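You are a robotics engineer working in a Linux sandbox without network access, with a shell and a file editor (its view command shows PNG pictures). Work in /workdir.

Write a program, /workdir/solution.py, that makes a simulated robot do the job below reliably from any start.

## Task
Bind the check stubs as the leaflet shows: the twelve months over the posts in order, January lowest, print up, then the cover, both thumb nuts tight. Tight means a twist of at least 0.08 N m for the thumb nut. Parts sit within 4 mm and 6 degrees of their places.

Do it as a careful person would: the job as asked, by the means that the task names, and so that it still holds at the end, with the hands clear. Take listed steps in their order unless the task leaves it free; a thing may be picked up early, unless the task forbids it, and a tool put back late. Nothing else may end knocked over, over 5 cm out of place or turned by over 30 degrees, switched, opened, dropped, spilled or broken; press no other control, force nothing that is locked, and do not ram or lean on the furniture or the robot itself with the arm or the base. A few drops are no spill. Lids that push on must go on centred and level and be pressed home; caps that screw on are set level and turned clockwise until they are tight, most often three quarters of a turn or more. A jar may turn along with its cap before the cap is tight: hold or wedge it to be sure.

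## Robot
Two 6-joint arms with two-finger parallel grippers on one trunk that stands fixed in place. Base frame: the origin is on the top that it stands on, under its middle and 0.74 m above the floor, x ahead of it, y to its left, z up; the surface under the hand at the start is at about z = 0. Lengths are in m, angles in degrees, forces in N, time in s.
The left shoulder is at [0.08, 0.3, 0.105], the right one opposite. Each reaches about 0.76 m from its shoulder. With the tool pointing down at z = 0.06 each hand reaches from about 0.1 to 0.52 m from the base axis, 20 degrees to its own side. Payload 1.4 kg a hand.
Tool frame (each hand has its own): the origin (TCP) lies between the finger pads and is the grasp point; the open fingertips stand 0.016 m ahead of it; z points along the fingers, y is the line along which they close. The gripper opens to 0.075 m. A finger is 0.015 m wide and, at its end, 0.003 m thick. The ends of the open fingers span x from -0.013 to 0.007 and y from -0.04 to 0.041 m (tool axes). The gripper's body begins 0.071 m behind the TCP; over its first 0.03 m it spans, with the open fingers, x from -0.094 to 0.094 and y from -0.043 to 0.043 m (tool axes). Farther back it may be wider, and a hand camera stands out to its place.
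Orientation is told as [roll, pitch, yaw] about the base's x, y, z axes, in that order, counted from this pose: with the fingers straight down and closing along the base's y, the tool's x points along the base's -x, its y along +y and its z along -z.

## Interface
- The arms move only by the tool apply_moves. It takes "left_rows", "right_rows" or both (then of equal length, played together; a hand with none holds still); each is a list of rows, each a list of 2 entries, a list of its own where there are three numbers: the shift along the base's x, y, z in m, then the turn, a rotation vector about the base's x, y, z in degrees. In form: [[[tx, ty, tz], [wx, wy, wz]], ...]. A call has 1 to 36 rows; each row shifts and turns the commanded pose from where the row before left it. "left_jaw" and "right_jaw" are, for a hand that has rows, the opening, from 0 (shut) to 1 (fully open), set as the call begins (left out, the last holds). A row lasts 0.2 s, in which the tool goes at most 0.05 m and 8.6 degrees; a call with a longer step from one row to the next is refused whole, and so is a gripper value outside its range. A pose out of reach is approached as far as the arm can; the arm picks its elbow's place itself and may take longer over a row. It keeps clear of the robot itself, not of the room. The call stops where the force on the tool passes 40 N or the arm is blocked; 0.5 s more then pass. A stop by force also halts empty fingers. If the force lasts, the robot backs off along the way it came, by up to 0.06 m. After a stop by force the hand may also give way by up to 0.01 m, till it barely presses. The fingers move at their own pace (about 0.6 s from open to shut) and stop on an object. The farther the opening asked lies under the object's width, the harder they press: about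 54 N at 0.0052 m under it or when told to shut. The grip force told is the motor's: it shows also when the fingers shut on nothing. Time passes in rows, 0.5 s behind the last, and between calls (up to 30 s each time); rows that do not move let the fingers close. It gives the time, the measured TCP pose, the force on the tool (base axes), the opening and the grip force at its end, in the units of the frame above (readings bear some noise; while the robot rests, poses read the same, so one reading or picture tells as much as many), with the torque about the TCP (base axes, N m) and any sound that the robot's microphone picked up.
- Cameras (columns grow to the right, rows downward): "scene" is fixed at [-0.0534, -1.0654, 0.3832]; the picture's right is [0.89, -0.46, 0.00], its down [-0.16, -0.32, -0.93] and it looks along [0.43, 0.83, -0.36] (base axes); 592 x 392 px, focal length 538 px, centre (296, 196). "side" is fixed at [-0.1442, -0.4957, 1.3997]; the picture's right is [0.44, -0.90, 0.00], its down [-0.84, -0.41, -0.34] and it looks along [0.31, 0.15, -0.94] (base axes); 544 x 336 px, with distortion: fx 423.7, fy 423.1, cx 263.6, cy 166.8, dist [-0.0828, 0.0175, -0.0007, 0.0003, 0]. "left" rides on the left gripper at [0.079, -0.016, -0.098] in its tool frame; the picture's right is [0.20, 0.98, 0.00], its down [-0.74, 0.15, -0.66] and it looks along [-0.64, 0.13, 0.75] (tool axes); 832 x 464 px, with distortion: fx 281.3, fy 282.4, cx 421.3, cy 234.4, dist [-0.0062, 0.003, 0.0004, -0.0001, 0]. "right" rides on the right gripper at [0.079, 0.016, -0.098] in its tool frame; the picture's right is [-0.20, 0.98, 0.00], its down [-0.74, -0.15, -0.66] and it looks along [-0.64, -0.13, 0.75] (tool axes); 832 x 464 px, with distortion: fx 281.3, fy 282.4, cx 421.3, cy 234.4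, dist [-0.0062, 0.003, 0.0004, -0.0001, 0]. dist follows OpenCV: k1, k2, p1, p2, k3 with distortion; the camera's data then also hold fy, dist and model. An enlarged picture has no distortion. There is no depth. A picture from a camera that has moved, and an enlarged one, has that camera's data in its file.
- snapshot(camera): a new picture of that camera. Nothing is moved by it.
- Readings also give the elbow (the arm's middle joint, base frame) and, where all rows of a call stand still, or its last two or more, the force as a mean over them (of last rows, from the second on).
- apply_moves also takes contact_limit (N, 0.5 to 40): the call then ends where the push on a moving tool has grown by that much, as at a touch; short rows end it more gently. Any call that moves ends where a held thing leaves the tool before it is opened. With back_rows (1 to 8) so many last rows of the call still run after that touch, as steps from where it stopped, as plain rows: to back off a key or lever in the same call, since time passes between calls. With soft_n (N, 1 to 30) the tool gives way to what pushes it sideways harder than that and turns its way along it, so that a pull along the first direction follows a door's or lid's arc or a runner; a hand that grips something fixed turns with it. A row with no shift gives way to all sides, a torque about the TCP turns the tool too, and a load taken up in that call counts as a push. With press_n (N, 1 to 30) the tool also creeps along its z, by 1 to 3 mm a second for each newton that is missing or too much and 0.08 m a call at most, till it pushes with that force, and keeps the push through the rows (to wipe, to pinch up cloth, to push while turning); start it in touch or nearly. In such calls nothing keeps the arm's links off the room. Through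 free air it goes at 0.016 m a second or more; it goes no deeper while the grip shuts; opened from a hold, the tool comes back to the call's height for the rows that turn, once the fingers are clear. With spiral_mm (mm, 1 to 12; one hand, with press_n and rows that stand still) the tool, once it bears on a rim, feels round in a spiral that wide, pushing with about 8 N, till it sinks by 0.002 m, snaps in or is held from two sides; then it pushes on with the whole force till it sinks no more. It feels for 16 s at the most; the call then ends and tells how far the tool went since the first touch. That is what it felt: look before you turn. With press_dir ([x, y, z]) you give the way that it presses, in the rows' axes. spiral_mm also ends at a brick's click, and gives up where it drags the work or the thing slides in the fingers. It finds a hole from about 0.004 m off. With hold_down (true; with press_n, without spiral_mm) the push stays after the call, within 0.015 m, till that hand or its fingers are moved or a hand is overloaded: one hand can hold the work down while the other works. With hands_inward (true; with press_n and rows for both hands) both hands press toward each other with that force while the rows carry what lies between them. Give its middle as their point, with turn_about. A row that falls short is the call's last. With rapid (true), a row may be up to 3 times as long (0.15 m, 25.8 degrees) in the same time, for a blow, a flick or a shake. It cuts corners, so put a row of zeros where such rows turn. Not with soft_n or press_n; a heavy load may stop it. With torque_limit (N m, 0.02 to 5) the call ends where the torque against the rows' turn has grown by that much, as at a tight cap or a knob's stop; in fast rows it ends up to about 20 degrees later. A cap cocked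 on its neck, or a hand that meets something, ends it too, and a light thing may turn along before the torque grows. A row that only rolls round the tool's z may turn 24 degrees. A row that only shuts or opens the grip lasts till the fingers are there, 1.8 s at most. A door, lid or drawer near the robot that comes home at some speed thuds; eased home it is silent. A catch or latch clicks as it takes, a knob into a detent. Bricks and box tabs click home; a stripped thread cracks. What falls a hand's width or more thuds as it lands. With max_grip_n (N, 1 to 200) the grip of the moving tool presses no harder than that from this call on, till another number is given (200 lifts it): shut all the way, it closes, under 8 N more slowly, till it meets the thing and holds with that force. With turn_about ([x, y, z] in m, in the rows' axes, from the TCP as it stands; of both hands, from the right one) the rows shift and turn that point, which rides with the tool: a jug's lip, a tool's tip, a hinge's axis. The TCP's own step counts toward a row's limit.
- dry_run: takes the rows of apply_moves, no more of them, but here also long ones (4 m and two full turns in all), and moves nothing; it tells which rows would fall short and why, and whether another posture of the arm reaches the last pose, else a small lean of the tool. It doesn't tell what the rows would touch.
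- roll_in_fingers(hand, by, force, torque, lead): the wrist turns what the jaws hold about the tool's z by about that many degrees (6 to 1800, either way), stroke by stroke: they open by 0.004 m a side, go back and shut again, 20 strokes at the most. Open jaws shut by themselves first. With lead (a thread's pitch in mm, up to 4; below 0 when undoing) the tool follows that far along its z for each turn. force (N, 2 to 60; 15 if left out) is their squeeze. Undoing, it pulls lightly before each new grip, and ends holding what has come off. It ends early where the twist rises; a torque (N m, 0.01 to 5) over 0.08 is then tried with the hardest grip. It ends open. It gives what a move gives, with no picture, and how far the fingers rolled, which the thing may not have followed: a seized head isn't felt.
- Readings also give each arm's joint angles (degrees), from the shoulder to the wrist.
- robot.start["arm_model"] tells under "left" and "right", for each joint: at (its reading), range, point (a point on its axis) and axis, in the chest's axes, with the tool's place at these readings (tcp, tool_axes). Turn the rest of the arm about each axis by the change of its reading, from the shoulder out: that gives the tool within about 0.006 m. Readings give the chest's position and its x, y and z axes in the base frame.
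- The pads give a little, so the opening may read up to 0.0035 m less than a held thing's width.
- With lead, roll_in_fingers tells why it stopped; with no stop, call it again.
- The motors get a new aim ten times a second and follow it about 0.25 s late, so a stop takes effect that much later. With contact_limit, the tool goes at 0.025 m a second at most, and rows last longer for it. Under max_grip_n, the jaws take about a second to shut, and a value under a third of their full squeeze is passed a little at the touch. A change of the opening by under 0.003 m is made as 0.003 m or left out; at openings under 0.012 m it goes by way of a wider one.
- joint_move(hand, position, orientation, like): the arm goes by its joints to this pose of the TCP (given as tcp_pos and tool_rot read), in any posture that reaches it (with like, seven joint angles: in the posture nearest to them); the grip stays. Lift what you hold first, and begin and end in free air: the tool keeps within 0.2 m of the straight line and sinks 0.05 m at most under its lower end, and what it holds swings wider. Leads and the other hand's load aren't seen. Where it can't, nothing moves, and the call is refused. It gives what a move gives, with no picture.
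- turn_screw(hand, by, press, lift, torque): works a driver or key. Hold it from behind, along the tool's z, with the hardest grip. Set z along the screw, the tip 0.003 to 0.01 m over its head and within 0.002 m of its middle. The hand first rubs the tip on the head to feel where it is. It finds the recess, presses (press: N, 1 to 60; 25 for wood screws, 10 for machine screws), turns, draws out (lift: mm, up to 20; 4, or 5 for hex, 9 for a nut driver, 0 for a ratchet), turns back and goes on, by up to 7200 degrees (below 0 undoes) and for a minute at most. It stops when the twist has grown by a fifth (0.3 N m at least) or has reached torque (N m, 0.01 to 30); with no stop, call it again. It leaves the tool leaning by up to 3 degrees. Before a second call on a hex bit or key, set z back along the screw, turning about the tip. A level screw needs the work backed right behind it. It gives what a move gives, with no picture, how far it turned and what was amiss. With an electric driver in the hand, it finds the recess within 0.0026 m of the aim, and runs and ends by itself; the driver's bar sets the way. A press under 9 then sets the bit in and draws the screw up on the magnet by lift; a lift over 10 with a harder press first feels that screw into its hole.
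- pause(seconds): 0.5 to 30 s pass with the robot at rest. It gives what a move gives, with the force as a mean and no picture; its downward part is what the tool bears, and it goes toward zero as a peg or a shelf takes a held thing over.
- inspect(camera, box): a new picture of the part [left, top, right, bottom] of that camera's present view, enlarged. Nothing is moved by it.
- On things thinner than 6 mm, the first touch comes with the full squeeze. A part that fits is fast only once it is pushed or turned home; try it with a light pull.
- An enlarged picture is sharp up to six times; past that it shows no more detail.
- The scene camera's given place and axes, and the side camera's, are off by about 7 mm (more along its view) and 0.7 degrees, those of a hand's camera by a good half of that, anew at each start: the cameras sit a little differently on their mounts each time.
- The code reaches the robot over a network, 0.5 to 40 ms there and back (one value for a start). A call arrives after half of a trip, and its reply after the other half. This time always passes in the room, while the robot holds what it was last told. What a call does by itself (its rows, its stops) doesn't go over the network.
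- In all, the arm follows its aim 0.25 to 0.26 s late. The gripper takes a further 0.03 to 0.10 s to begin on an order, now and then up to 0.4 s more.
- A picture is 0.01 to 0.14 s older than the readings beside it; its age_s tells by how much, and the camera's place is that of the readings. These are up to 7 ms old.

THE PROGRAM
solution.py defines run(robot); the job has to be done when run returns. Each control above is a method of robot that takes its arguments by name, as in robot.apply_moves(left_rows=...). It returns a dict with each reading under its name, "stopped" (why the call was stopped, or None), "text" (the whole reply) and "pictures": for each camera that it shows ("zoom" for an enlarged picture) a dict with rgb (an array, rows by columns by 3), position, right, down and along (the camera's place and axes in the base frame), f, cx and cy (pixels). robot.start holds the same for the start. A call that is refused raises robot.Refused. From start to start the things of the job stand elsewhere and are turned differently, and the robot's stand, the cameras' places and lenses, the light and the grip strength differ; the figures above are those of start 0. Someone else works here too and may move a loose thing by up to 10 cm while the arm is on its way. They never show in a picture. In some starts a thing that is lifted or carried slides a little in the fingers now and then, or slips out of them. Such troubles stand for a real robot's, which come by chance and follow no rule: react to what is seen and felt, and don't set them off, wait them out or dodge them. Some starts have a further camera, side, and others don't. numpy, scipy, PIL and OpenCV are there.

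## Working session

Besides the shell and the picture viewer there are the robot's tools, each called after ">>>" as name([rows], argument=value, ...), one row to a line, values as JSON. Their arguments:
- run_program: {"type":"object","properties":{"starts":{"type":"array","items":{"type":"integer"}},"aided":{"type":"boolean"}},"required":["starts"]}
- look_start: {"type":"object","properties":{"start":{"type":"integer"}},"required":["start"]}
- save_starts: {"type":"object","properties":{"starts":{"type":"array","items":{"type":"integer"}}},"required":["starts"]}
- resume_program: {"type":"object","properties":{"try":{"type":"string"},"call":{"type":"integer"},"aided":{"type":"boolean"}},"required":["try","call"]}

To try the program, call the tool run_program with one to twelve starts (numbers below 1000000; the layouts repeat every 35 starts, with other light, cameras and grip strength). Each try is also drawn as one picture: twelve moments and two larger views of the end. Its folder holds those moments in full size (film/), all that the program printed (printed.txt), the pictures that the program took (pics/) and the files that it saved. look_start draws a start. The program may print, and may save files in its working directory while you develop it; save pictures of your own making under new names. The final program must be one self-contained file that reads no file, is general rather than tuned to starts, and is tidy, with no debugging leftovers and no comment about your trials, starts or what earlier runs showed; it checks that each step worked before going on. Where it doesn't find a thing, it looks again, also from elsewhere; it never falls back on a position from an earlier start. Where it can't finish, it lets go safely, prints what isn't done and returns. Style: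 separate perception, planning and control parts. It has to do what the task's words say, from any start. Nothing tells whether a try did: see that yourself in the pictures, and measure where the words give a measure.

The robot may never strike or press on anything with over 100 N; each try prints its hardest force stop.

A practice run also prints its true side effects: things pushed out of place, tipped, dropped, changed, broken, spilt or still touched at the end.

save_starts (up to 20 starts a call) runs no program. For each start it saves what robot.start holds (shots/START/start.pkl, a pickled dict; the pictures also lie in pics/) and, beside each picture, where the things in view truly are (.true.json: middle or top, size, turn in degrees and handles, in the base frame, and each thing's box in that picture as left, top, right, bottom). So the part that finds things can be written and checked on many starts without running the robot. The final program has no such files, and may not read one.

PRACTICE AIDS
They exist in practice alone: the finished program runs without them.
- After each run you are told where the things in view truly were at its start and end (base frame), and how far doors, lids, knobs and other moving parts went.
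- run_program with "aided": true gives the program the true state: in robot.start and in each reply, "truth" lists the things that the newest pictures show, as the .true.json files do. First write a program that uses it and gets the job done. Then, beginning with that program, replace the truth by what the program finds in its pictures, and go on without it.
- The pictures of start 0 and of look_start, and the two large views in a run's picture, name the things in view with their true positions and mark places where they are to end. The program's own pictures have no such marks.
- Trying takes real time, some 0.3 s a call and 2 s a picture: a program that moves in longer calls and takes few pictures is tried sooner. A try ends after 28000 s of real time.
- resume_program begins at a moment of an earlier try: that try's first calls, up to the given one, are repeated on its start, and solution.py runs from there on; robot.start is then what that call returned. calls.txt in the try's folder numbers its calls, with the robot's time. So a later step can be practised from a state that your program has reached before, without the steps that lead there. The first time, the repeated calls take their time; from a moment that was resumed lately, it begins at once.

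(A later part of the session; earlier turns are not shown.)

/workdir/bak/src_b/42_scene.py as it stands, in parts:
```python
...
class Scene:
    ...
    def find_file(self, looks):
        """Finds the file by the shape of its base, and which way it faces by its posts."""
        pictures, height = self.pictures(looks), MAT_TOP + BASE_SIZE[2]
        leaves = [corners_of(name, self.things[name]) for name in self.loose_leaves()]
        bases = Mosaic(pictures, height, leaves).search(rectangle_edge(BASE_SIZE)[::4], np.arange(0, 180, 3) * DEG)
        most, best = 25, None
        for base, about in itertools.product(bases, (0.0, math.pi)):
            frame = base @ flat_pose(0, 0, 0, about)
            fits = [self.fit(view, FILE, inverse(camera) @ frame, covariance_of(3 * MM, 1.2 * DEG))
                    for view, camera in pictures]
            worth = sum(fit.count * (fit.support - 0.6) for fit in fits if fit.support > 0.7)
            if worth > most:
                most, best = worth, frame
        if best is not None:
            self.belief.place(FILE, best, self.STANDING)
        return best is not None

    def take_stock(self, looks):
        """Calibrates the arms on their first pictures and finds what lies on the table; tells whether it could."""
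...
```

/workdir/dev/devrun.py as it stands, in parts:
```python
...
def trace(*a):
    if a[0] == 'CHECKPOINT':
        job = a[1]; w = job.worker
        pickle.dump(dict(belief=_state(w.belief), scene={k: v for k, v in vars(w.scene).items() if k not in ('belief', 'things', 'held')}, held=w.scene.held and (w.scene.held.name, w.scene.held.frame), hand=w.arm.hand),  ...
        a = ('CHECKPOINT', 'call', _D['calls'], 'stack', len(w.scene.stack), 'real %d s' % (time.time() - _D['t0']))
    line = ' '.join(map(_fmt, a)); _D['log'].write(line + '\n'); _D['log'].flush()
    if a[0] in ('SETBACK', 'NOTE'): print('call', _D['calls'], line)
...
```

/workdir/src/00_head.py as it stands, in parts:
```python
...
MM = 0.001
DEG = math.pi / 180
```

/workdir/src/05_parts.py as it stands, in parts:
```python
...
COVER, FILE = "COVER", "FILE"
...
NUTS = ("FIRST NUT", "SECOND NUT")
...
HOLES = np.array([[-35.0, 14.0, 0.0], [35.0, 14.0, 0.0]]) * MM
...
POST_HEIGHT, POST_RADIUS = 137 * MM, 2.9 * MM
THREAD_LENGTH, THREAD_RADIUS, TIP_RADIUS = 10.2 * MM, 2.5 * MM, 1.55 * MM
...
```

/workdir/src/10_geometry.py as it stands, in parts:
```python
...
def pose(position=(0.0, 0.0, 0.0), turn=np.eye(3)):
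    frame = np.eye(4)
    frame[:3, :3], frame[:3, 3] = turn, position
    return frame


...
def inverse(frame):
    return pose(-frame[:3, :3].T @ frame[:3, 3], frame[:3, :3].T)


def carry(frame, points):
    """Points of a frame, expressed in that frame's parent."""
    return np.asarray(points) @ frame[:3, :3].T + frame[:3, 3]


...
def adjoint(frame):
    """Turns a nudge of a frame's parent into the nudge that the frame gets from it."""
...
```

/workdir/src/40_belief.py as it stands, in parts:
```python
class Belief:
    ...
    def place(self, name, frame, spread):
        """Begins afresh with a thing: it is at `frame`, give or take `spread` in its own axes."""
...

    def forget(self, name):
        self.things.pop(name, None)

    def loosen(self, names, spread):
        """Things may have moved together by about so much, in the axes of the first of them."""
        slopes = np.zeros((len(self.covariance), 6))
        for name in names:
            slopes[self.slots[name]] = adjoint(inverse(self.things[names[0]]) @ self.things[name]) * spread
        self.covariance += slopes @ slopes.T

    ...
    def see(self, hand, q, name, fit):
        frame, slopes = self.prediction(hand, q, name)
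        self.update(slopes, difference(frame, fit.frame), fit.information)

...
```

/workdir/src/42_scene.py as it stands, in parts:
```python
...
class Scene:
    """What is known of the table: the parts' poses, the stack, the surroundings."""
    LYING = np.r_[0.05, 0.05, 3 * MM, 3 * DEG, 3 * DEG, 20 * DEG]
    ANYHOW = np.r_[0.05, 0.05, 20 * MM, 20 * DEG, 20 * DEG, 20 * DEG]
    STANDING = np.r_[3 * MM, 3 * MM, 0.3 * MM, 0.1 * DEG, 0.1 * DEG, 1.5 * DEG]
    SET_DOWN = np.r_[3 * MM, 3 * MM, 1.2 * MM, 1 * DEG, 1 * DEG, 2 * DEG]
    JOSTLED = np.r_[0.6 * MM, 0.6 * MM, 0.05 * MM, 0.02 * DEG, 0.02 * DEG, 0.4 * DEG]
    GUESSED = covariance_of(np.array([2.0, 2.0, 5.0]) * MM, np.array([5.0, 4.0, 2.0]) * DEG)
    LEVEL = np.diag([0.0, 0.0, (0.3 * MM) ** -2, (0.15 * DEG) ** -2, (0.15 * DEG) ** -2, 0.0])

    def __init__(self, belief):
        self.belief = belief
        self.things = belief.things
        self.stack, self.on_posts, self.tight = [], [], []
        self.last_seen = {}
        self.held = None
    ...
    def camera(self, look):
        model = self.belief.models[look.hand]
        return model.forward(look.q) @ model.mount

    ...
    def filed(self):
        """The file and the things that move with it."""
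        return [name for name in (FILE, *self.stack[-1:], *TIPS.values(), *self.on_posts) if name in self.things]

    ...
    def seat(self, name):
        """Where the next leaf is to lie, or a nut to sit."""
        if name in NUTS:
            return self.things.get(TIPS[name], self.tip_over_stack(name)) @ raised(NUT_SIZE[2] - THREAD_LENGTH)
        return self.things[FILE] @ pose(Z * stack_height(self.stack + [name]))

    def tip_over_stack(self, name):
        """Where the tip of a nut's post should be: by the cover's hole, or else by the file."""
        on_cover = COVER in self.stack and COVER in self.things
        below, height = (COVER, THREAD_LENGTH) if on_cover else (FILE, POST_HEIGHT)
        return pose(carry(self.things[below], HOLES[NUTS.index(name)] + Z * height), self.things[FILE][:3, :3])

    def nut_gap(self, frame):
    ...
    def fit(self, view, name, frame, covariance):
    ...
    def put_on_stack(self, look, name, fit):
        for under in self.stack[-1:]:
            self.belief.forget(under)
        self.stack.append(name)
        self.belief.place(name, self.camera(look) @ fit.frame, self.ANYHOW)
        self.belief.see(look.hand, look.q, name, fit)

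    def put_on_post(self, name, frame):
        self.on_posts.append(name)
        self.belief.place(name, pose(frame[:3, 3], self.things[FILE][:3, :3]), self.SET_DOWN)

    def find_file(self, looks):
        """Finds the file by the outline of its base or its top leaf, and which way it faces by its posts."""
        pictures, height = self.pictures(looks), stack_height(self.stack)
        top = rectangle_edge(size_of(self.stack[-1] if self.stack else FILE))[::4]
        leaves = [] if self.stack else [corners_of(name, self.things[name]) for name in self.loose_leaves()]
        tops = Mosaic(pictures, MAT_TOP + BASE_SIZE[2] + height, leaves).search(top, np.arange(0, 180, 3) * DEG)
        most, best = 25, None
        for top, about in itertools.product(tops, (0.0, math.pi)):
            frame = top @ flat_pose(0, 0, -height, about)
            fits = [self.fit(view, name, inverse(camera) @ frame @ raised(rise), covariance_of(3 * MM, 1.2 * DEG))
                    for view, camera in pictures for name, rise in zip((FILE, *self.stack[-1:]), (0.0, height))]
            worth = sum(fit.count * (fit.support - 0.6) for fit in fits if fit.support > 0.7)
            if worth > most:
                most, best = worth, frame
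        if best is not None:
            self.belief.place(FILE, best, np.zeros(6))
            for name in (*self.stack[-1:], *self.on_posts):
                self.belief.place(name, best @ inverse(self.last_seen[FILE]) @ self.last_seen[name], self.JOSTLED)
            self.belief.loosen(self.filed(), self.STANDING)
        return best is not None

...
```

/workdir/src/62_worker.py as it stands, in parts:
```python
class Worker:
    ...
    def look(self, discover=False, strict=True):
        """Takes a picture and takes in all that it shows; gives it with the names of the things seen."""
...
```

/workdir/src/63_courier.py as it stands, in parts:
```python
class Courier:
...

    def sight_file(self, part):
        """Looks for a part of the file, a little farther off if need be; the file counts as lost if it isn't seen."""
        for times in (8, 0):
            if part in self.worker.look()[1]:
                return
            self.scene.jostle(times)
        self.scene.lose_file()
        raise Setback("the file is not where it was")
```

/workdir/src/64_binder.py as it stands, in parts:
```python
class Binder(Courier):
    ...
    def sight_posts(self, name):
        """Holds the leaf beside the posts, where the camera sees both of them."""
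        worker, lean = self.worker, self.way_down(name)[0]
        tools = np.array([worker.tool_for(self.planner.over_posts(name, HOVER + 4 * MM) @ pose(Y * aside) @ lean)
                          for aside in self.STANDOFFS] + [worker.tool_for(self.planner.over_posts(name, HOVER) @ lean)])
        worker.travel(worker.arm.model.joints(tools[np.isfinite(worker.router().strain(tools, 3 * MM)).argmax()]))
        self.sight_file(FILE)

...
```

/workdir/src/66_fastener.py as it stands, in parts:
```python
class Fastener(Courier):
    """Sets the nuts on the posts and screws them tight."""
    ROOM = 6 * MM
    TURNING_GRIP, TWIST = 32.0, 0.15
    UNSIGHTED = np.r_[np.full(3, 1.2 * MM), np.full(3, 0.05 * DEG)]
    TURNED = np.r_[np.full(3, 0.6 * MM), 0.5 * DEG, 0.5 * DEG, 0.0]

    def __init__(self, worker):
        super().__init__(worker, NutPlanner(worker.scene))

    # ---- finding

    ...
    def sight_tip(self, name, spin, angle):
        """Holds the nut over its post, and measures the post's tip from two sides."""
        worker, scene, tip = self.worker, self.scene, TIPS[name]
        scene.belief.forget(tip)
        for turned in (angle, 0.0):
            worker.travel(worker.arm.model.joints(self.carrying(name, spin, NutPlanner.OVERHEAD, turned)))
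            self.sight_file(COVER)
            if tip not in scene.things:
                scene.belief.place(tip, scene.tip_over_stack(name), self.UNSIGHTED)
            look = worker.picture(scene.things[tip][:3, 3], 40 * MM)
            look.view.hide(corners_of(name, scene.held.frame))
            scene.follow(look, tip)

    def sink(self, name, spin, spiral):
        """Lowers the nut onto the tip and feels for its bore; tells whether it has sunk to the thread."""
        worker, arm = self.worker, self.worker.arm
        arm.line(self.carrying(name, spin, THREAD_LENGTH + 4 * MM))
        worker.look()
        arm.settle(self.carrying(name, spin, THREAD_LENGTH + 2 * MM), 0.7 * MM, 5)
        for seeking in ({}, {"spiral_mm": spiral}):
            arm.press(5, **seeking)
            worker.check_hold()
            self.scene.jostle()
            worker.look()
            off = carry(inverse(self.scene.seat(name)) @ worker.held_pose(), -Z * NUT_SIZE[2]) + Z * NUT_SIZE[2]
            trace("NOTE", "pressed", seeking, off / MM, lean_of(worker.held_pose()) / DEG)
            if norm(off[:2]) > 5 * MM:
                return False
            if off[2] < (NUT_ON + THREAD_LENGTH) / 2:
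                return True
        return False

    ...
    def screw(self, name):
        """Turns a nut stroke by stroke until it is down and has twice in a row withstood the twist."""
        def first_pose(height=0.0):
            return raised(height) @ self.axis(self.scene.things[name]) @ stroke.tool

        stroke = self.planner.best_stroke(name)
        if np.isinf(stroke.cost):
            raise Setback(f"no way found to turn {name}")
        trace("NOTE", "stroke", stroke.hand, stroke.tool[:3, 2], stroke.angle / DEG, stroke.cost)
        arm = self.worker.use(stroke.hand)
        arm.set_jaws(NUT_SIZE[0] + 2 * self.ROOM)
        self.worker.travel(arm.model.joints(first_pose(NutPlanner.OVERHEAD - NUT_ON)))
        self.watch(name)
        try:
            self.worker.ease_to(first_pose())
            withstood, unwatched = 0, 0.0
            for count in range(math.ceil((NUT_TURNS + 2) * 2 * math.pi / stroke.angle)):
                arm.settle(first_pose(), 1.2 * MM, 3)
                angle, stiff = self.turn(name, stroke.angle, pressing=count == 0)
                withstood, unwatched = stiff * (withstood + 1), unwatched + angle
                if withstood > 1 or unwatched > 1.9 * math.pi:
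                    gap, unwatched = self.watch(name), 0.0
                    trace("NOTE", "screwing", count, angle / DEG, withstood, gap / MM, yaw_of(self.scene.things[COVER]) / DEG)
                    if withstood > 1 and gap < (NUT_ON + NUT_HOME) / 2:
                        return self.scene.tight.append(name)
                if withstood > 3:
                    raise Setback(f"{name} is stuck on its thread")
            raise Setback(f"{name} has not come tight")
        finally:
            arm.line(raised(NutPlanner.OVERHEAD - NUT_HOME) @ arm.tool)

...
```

View /workdir/dev/m.png

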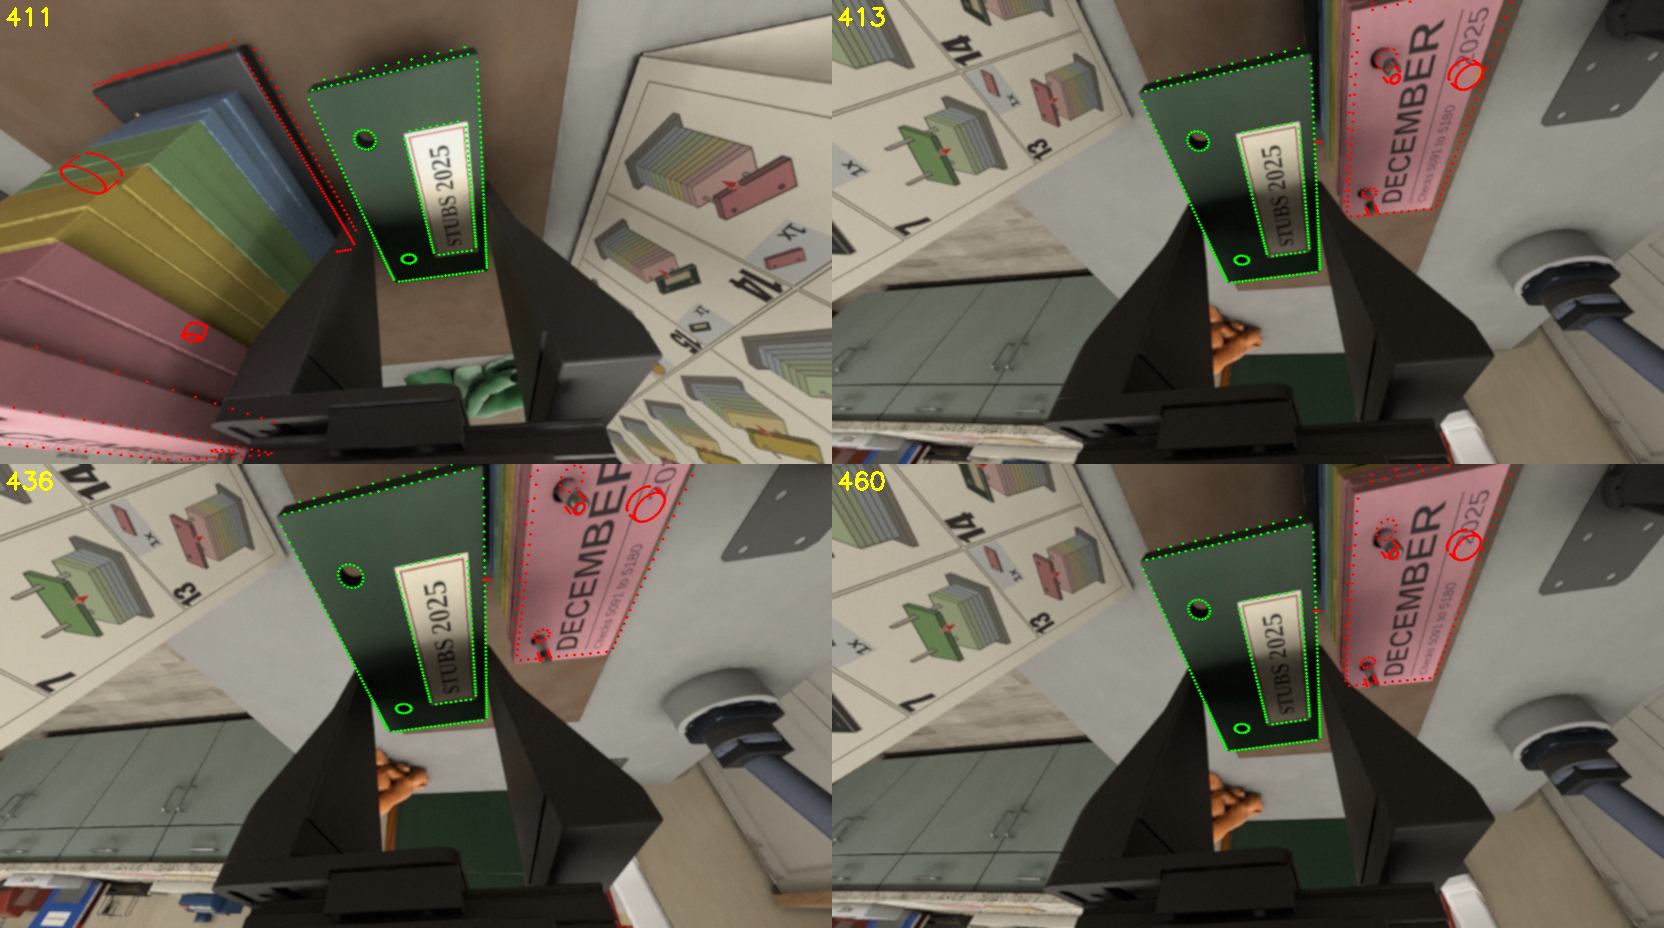

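```bash
cd /workdir && python3 - <<'E'
def sub(p,*pairs):
    s=open(p).read()
    for a,b in pairs:
        assert s.count(a)==1,(p,a,s.count(a)); s=s.replace(a,b)
    open(p,'w').write(s)
open('dev/ed.py','w').write('''def sub(p,*pairs):
    p='/workdir/src/'+p; s=open(p).read()
    for a,b in pairs:
        assert s.count(a)==1,(p,a,s.count(a)); s=s.replace(a,b)
    open(p,'w').write(s)
def cut(p,a,b,new):
    p='/workdir/src/'+p; s=open(p).read(); i=s.index(a); j=s.index(b,i) if b else len(s); open(p,'w').write(s[:i]+new+s[j:])
''')
exec(open('dev/ed.py').read())
sub('40_belief.py',('''    def forget(self, name):''','''    def attach(self, name, base, frame, spread):
        """Begins afresh with a thing that rests on another: it shares that one's doubt, and has `spread` on top."""
        self.place(name, frame, np.zeros(6))
        own, other, slopes = self.slots[name], self.slots[base], adjoint(inverse(self.things[base]) @ frame)
        self.covariance[own] = slopes @ self.covariance[other]
        self.covariance[:, own] = self.covariance[:, other] @ slopes.T
        self.loosen([name], spread)

    def forget(self, name):'''))
sub('42_scene.py',('''    GUESSED =''','''    THREADED = np.r_[0.5 * MM, 0.5 * MM, 0.8 * MM, 0.4 * DEG, 0.3 * DEG, 0.6 * DEG]
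    GUESSED ='''),
('''        for under in self.stack[-1:]:
            self.belief.forget(under)
        self.stack.append(name)
        self.belief.place(name, self.camera(look) @ fit.frame, self.ANYHOW)
        self.belief.see(look.hand, look.q, name, fit)
''','''        for under in self.stack[-1:]:
            self.belief.forget(under)
        self.belief.attach(name, FILE, self.seat(name), self.THREADED)
        self.stack.append(name)
        self.belief.see(look.hand, look.q, name, fit)
'''),
('''        self.belief.place(name, pose(frame[:3, 3], self.things[FILE][:3, :3]), self.SET_DOWN)''',
'''        self.belief.attach(name, COVER, pose(frame[:3, 3], self.things[FILE][:3, :3]), 2 * self.THREADED)'''),
('''            self.belief.place(FILE, best, np.zeros(6))
            for name in (*self.stack[-1:], *self.on_posts):
                self.belief.place(name, best @ inverse(self.last_seen[FILE]) @ self.last_seen[name], self.JOSTLED)
            self.belief.loosen(self.filed(), self.STANDING)
''','''            self.belief.place(FILE, best, self.STANDING)
            for name in (*self.stack[-1:], *self.on_posts):
                self.belief.attach(name, FILE, best @ inverse(self.last_seen[FILE]) @ self.last_seen[name], self.THREADED)
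'''),
('''        """Where the tip of a nut's post should be: by the cover's hole, or else by the file."""
        on_cover = COVER in self.stack and COVER in self.things
        below, height = (COVER, THREAD_LENGTH) if on_cover else (FILE, POST_HEIGHT)
        return pose(carry(self.things[below], HOLES[NUTS.index(name)] + Z * height), self.things[FILE][:3, :3])
''','''        return self.things[FILE] @ pose(HOLES[NUTS.index(name)] + Z * POST_HEIGHT)
'''))
s=open('src/42_scene.py').read().replace('tip_over_stack','tip_of_post'); open('src/42_scene.py','w').write(s)
sub('63_courier.py',('''    def sight_file(self, part):
        """Looks for a part of the file, a little farther off if need be; the file counts as lost if it isn't seen."""''','''    def sight_file(self):
        """Looks for the file or its top leaf, a little farther off if need be; the file counts as lost if neither is seen."""'''),
('''            if part in self.worker.look()[1]:''','''            if self.worker.look()[1] & set(self.scene.filed()):'''))
sub('64_binder.py',('self.sight_file(FILE)','self.sight_file()'))
sub('66_fastener.py',('''            self.sight_file(COVER)
            if tip not in scene.things:
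                scene.belief.place(tip, scene.tip_over_stack(name), self.UNSIGHTED)''','''            self.sight_file()
            if tip not in scene.things:
                scene.belief.attach(tip, FILE, scene.tip_of_post(name), self.UNSIGHTED)'''),
('''        self.sight_file(COVER)
        self.confirm''','''        self.sight_file()
        self.confirm'''),('32.0, 0.15','45.0, 0.16'),
('''            trace("NOTE", "pressed"''','''            trace("pressed"'''),('''trace("NOTE", "stroke"''','''trace("stroke"'''),('''trace("NOTE", "screwing"''','''trace("screwing"'''))
E
grep -n "tip_over_stack" src/*.py dev/mock.py; cat dev/x6.py; python3 build.py dev; cp -r src bak/src_c; df -h /workdir | tail -1; du -sh runs runs/019_start105; free -m
```

```text
def EXPERIMENT(job):
    try: job.do()
    except Setback as e: print('GAVE UP', e, job.undone()); return job.stand_clear()
    trace('CHECKPOINT', job)
    for twist in (0.3, 0.6):
        Fastener.TURNING_GRIP, Fastener.TWIST, globals()['NUT_TURNS'] = 200, twist, -1.2
        trace('NOTE', 'twist', twist)
        try: job.fastener.screw(NUTS[1])
        except Setback as e: trace('SETBACK', e)
    job.stand_clear()
2746 lines
/dev/vda        252G  2.8G   79G   4% /
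1.2G	runs
               total        used        free      shared  buff/cache   available
Mem:            3984         368        3582          13         259        3616
Swap:              0           0           0
```

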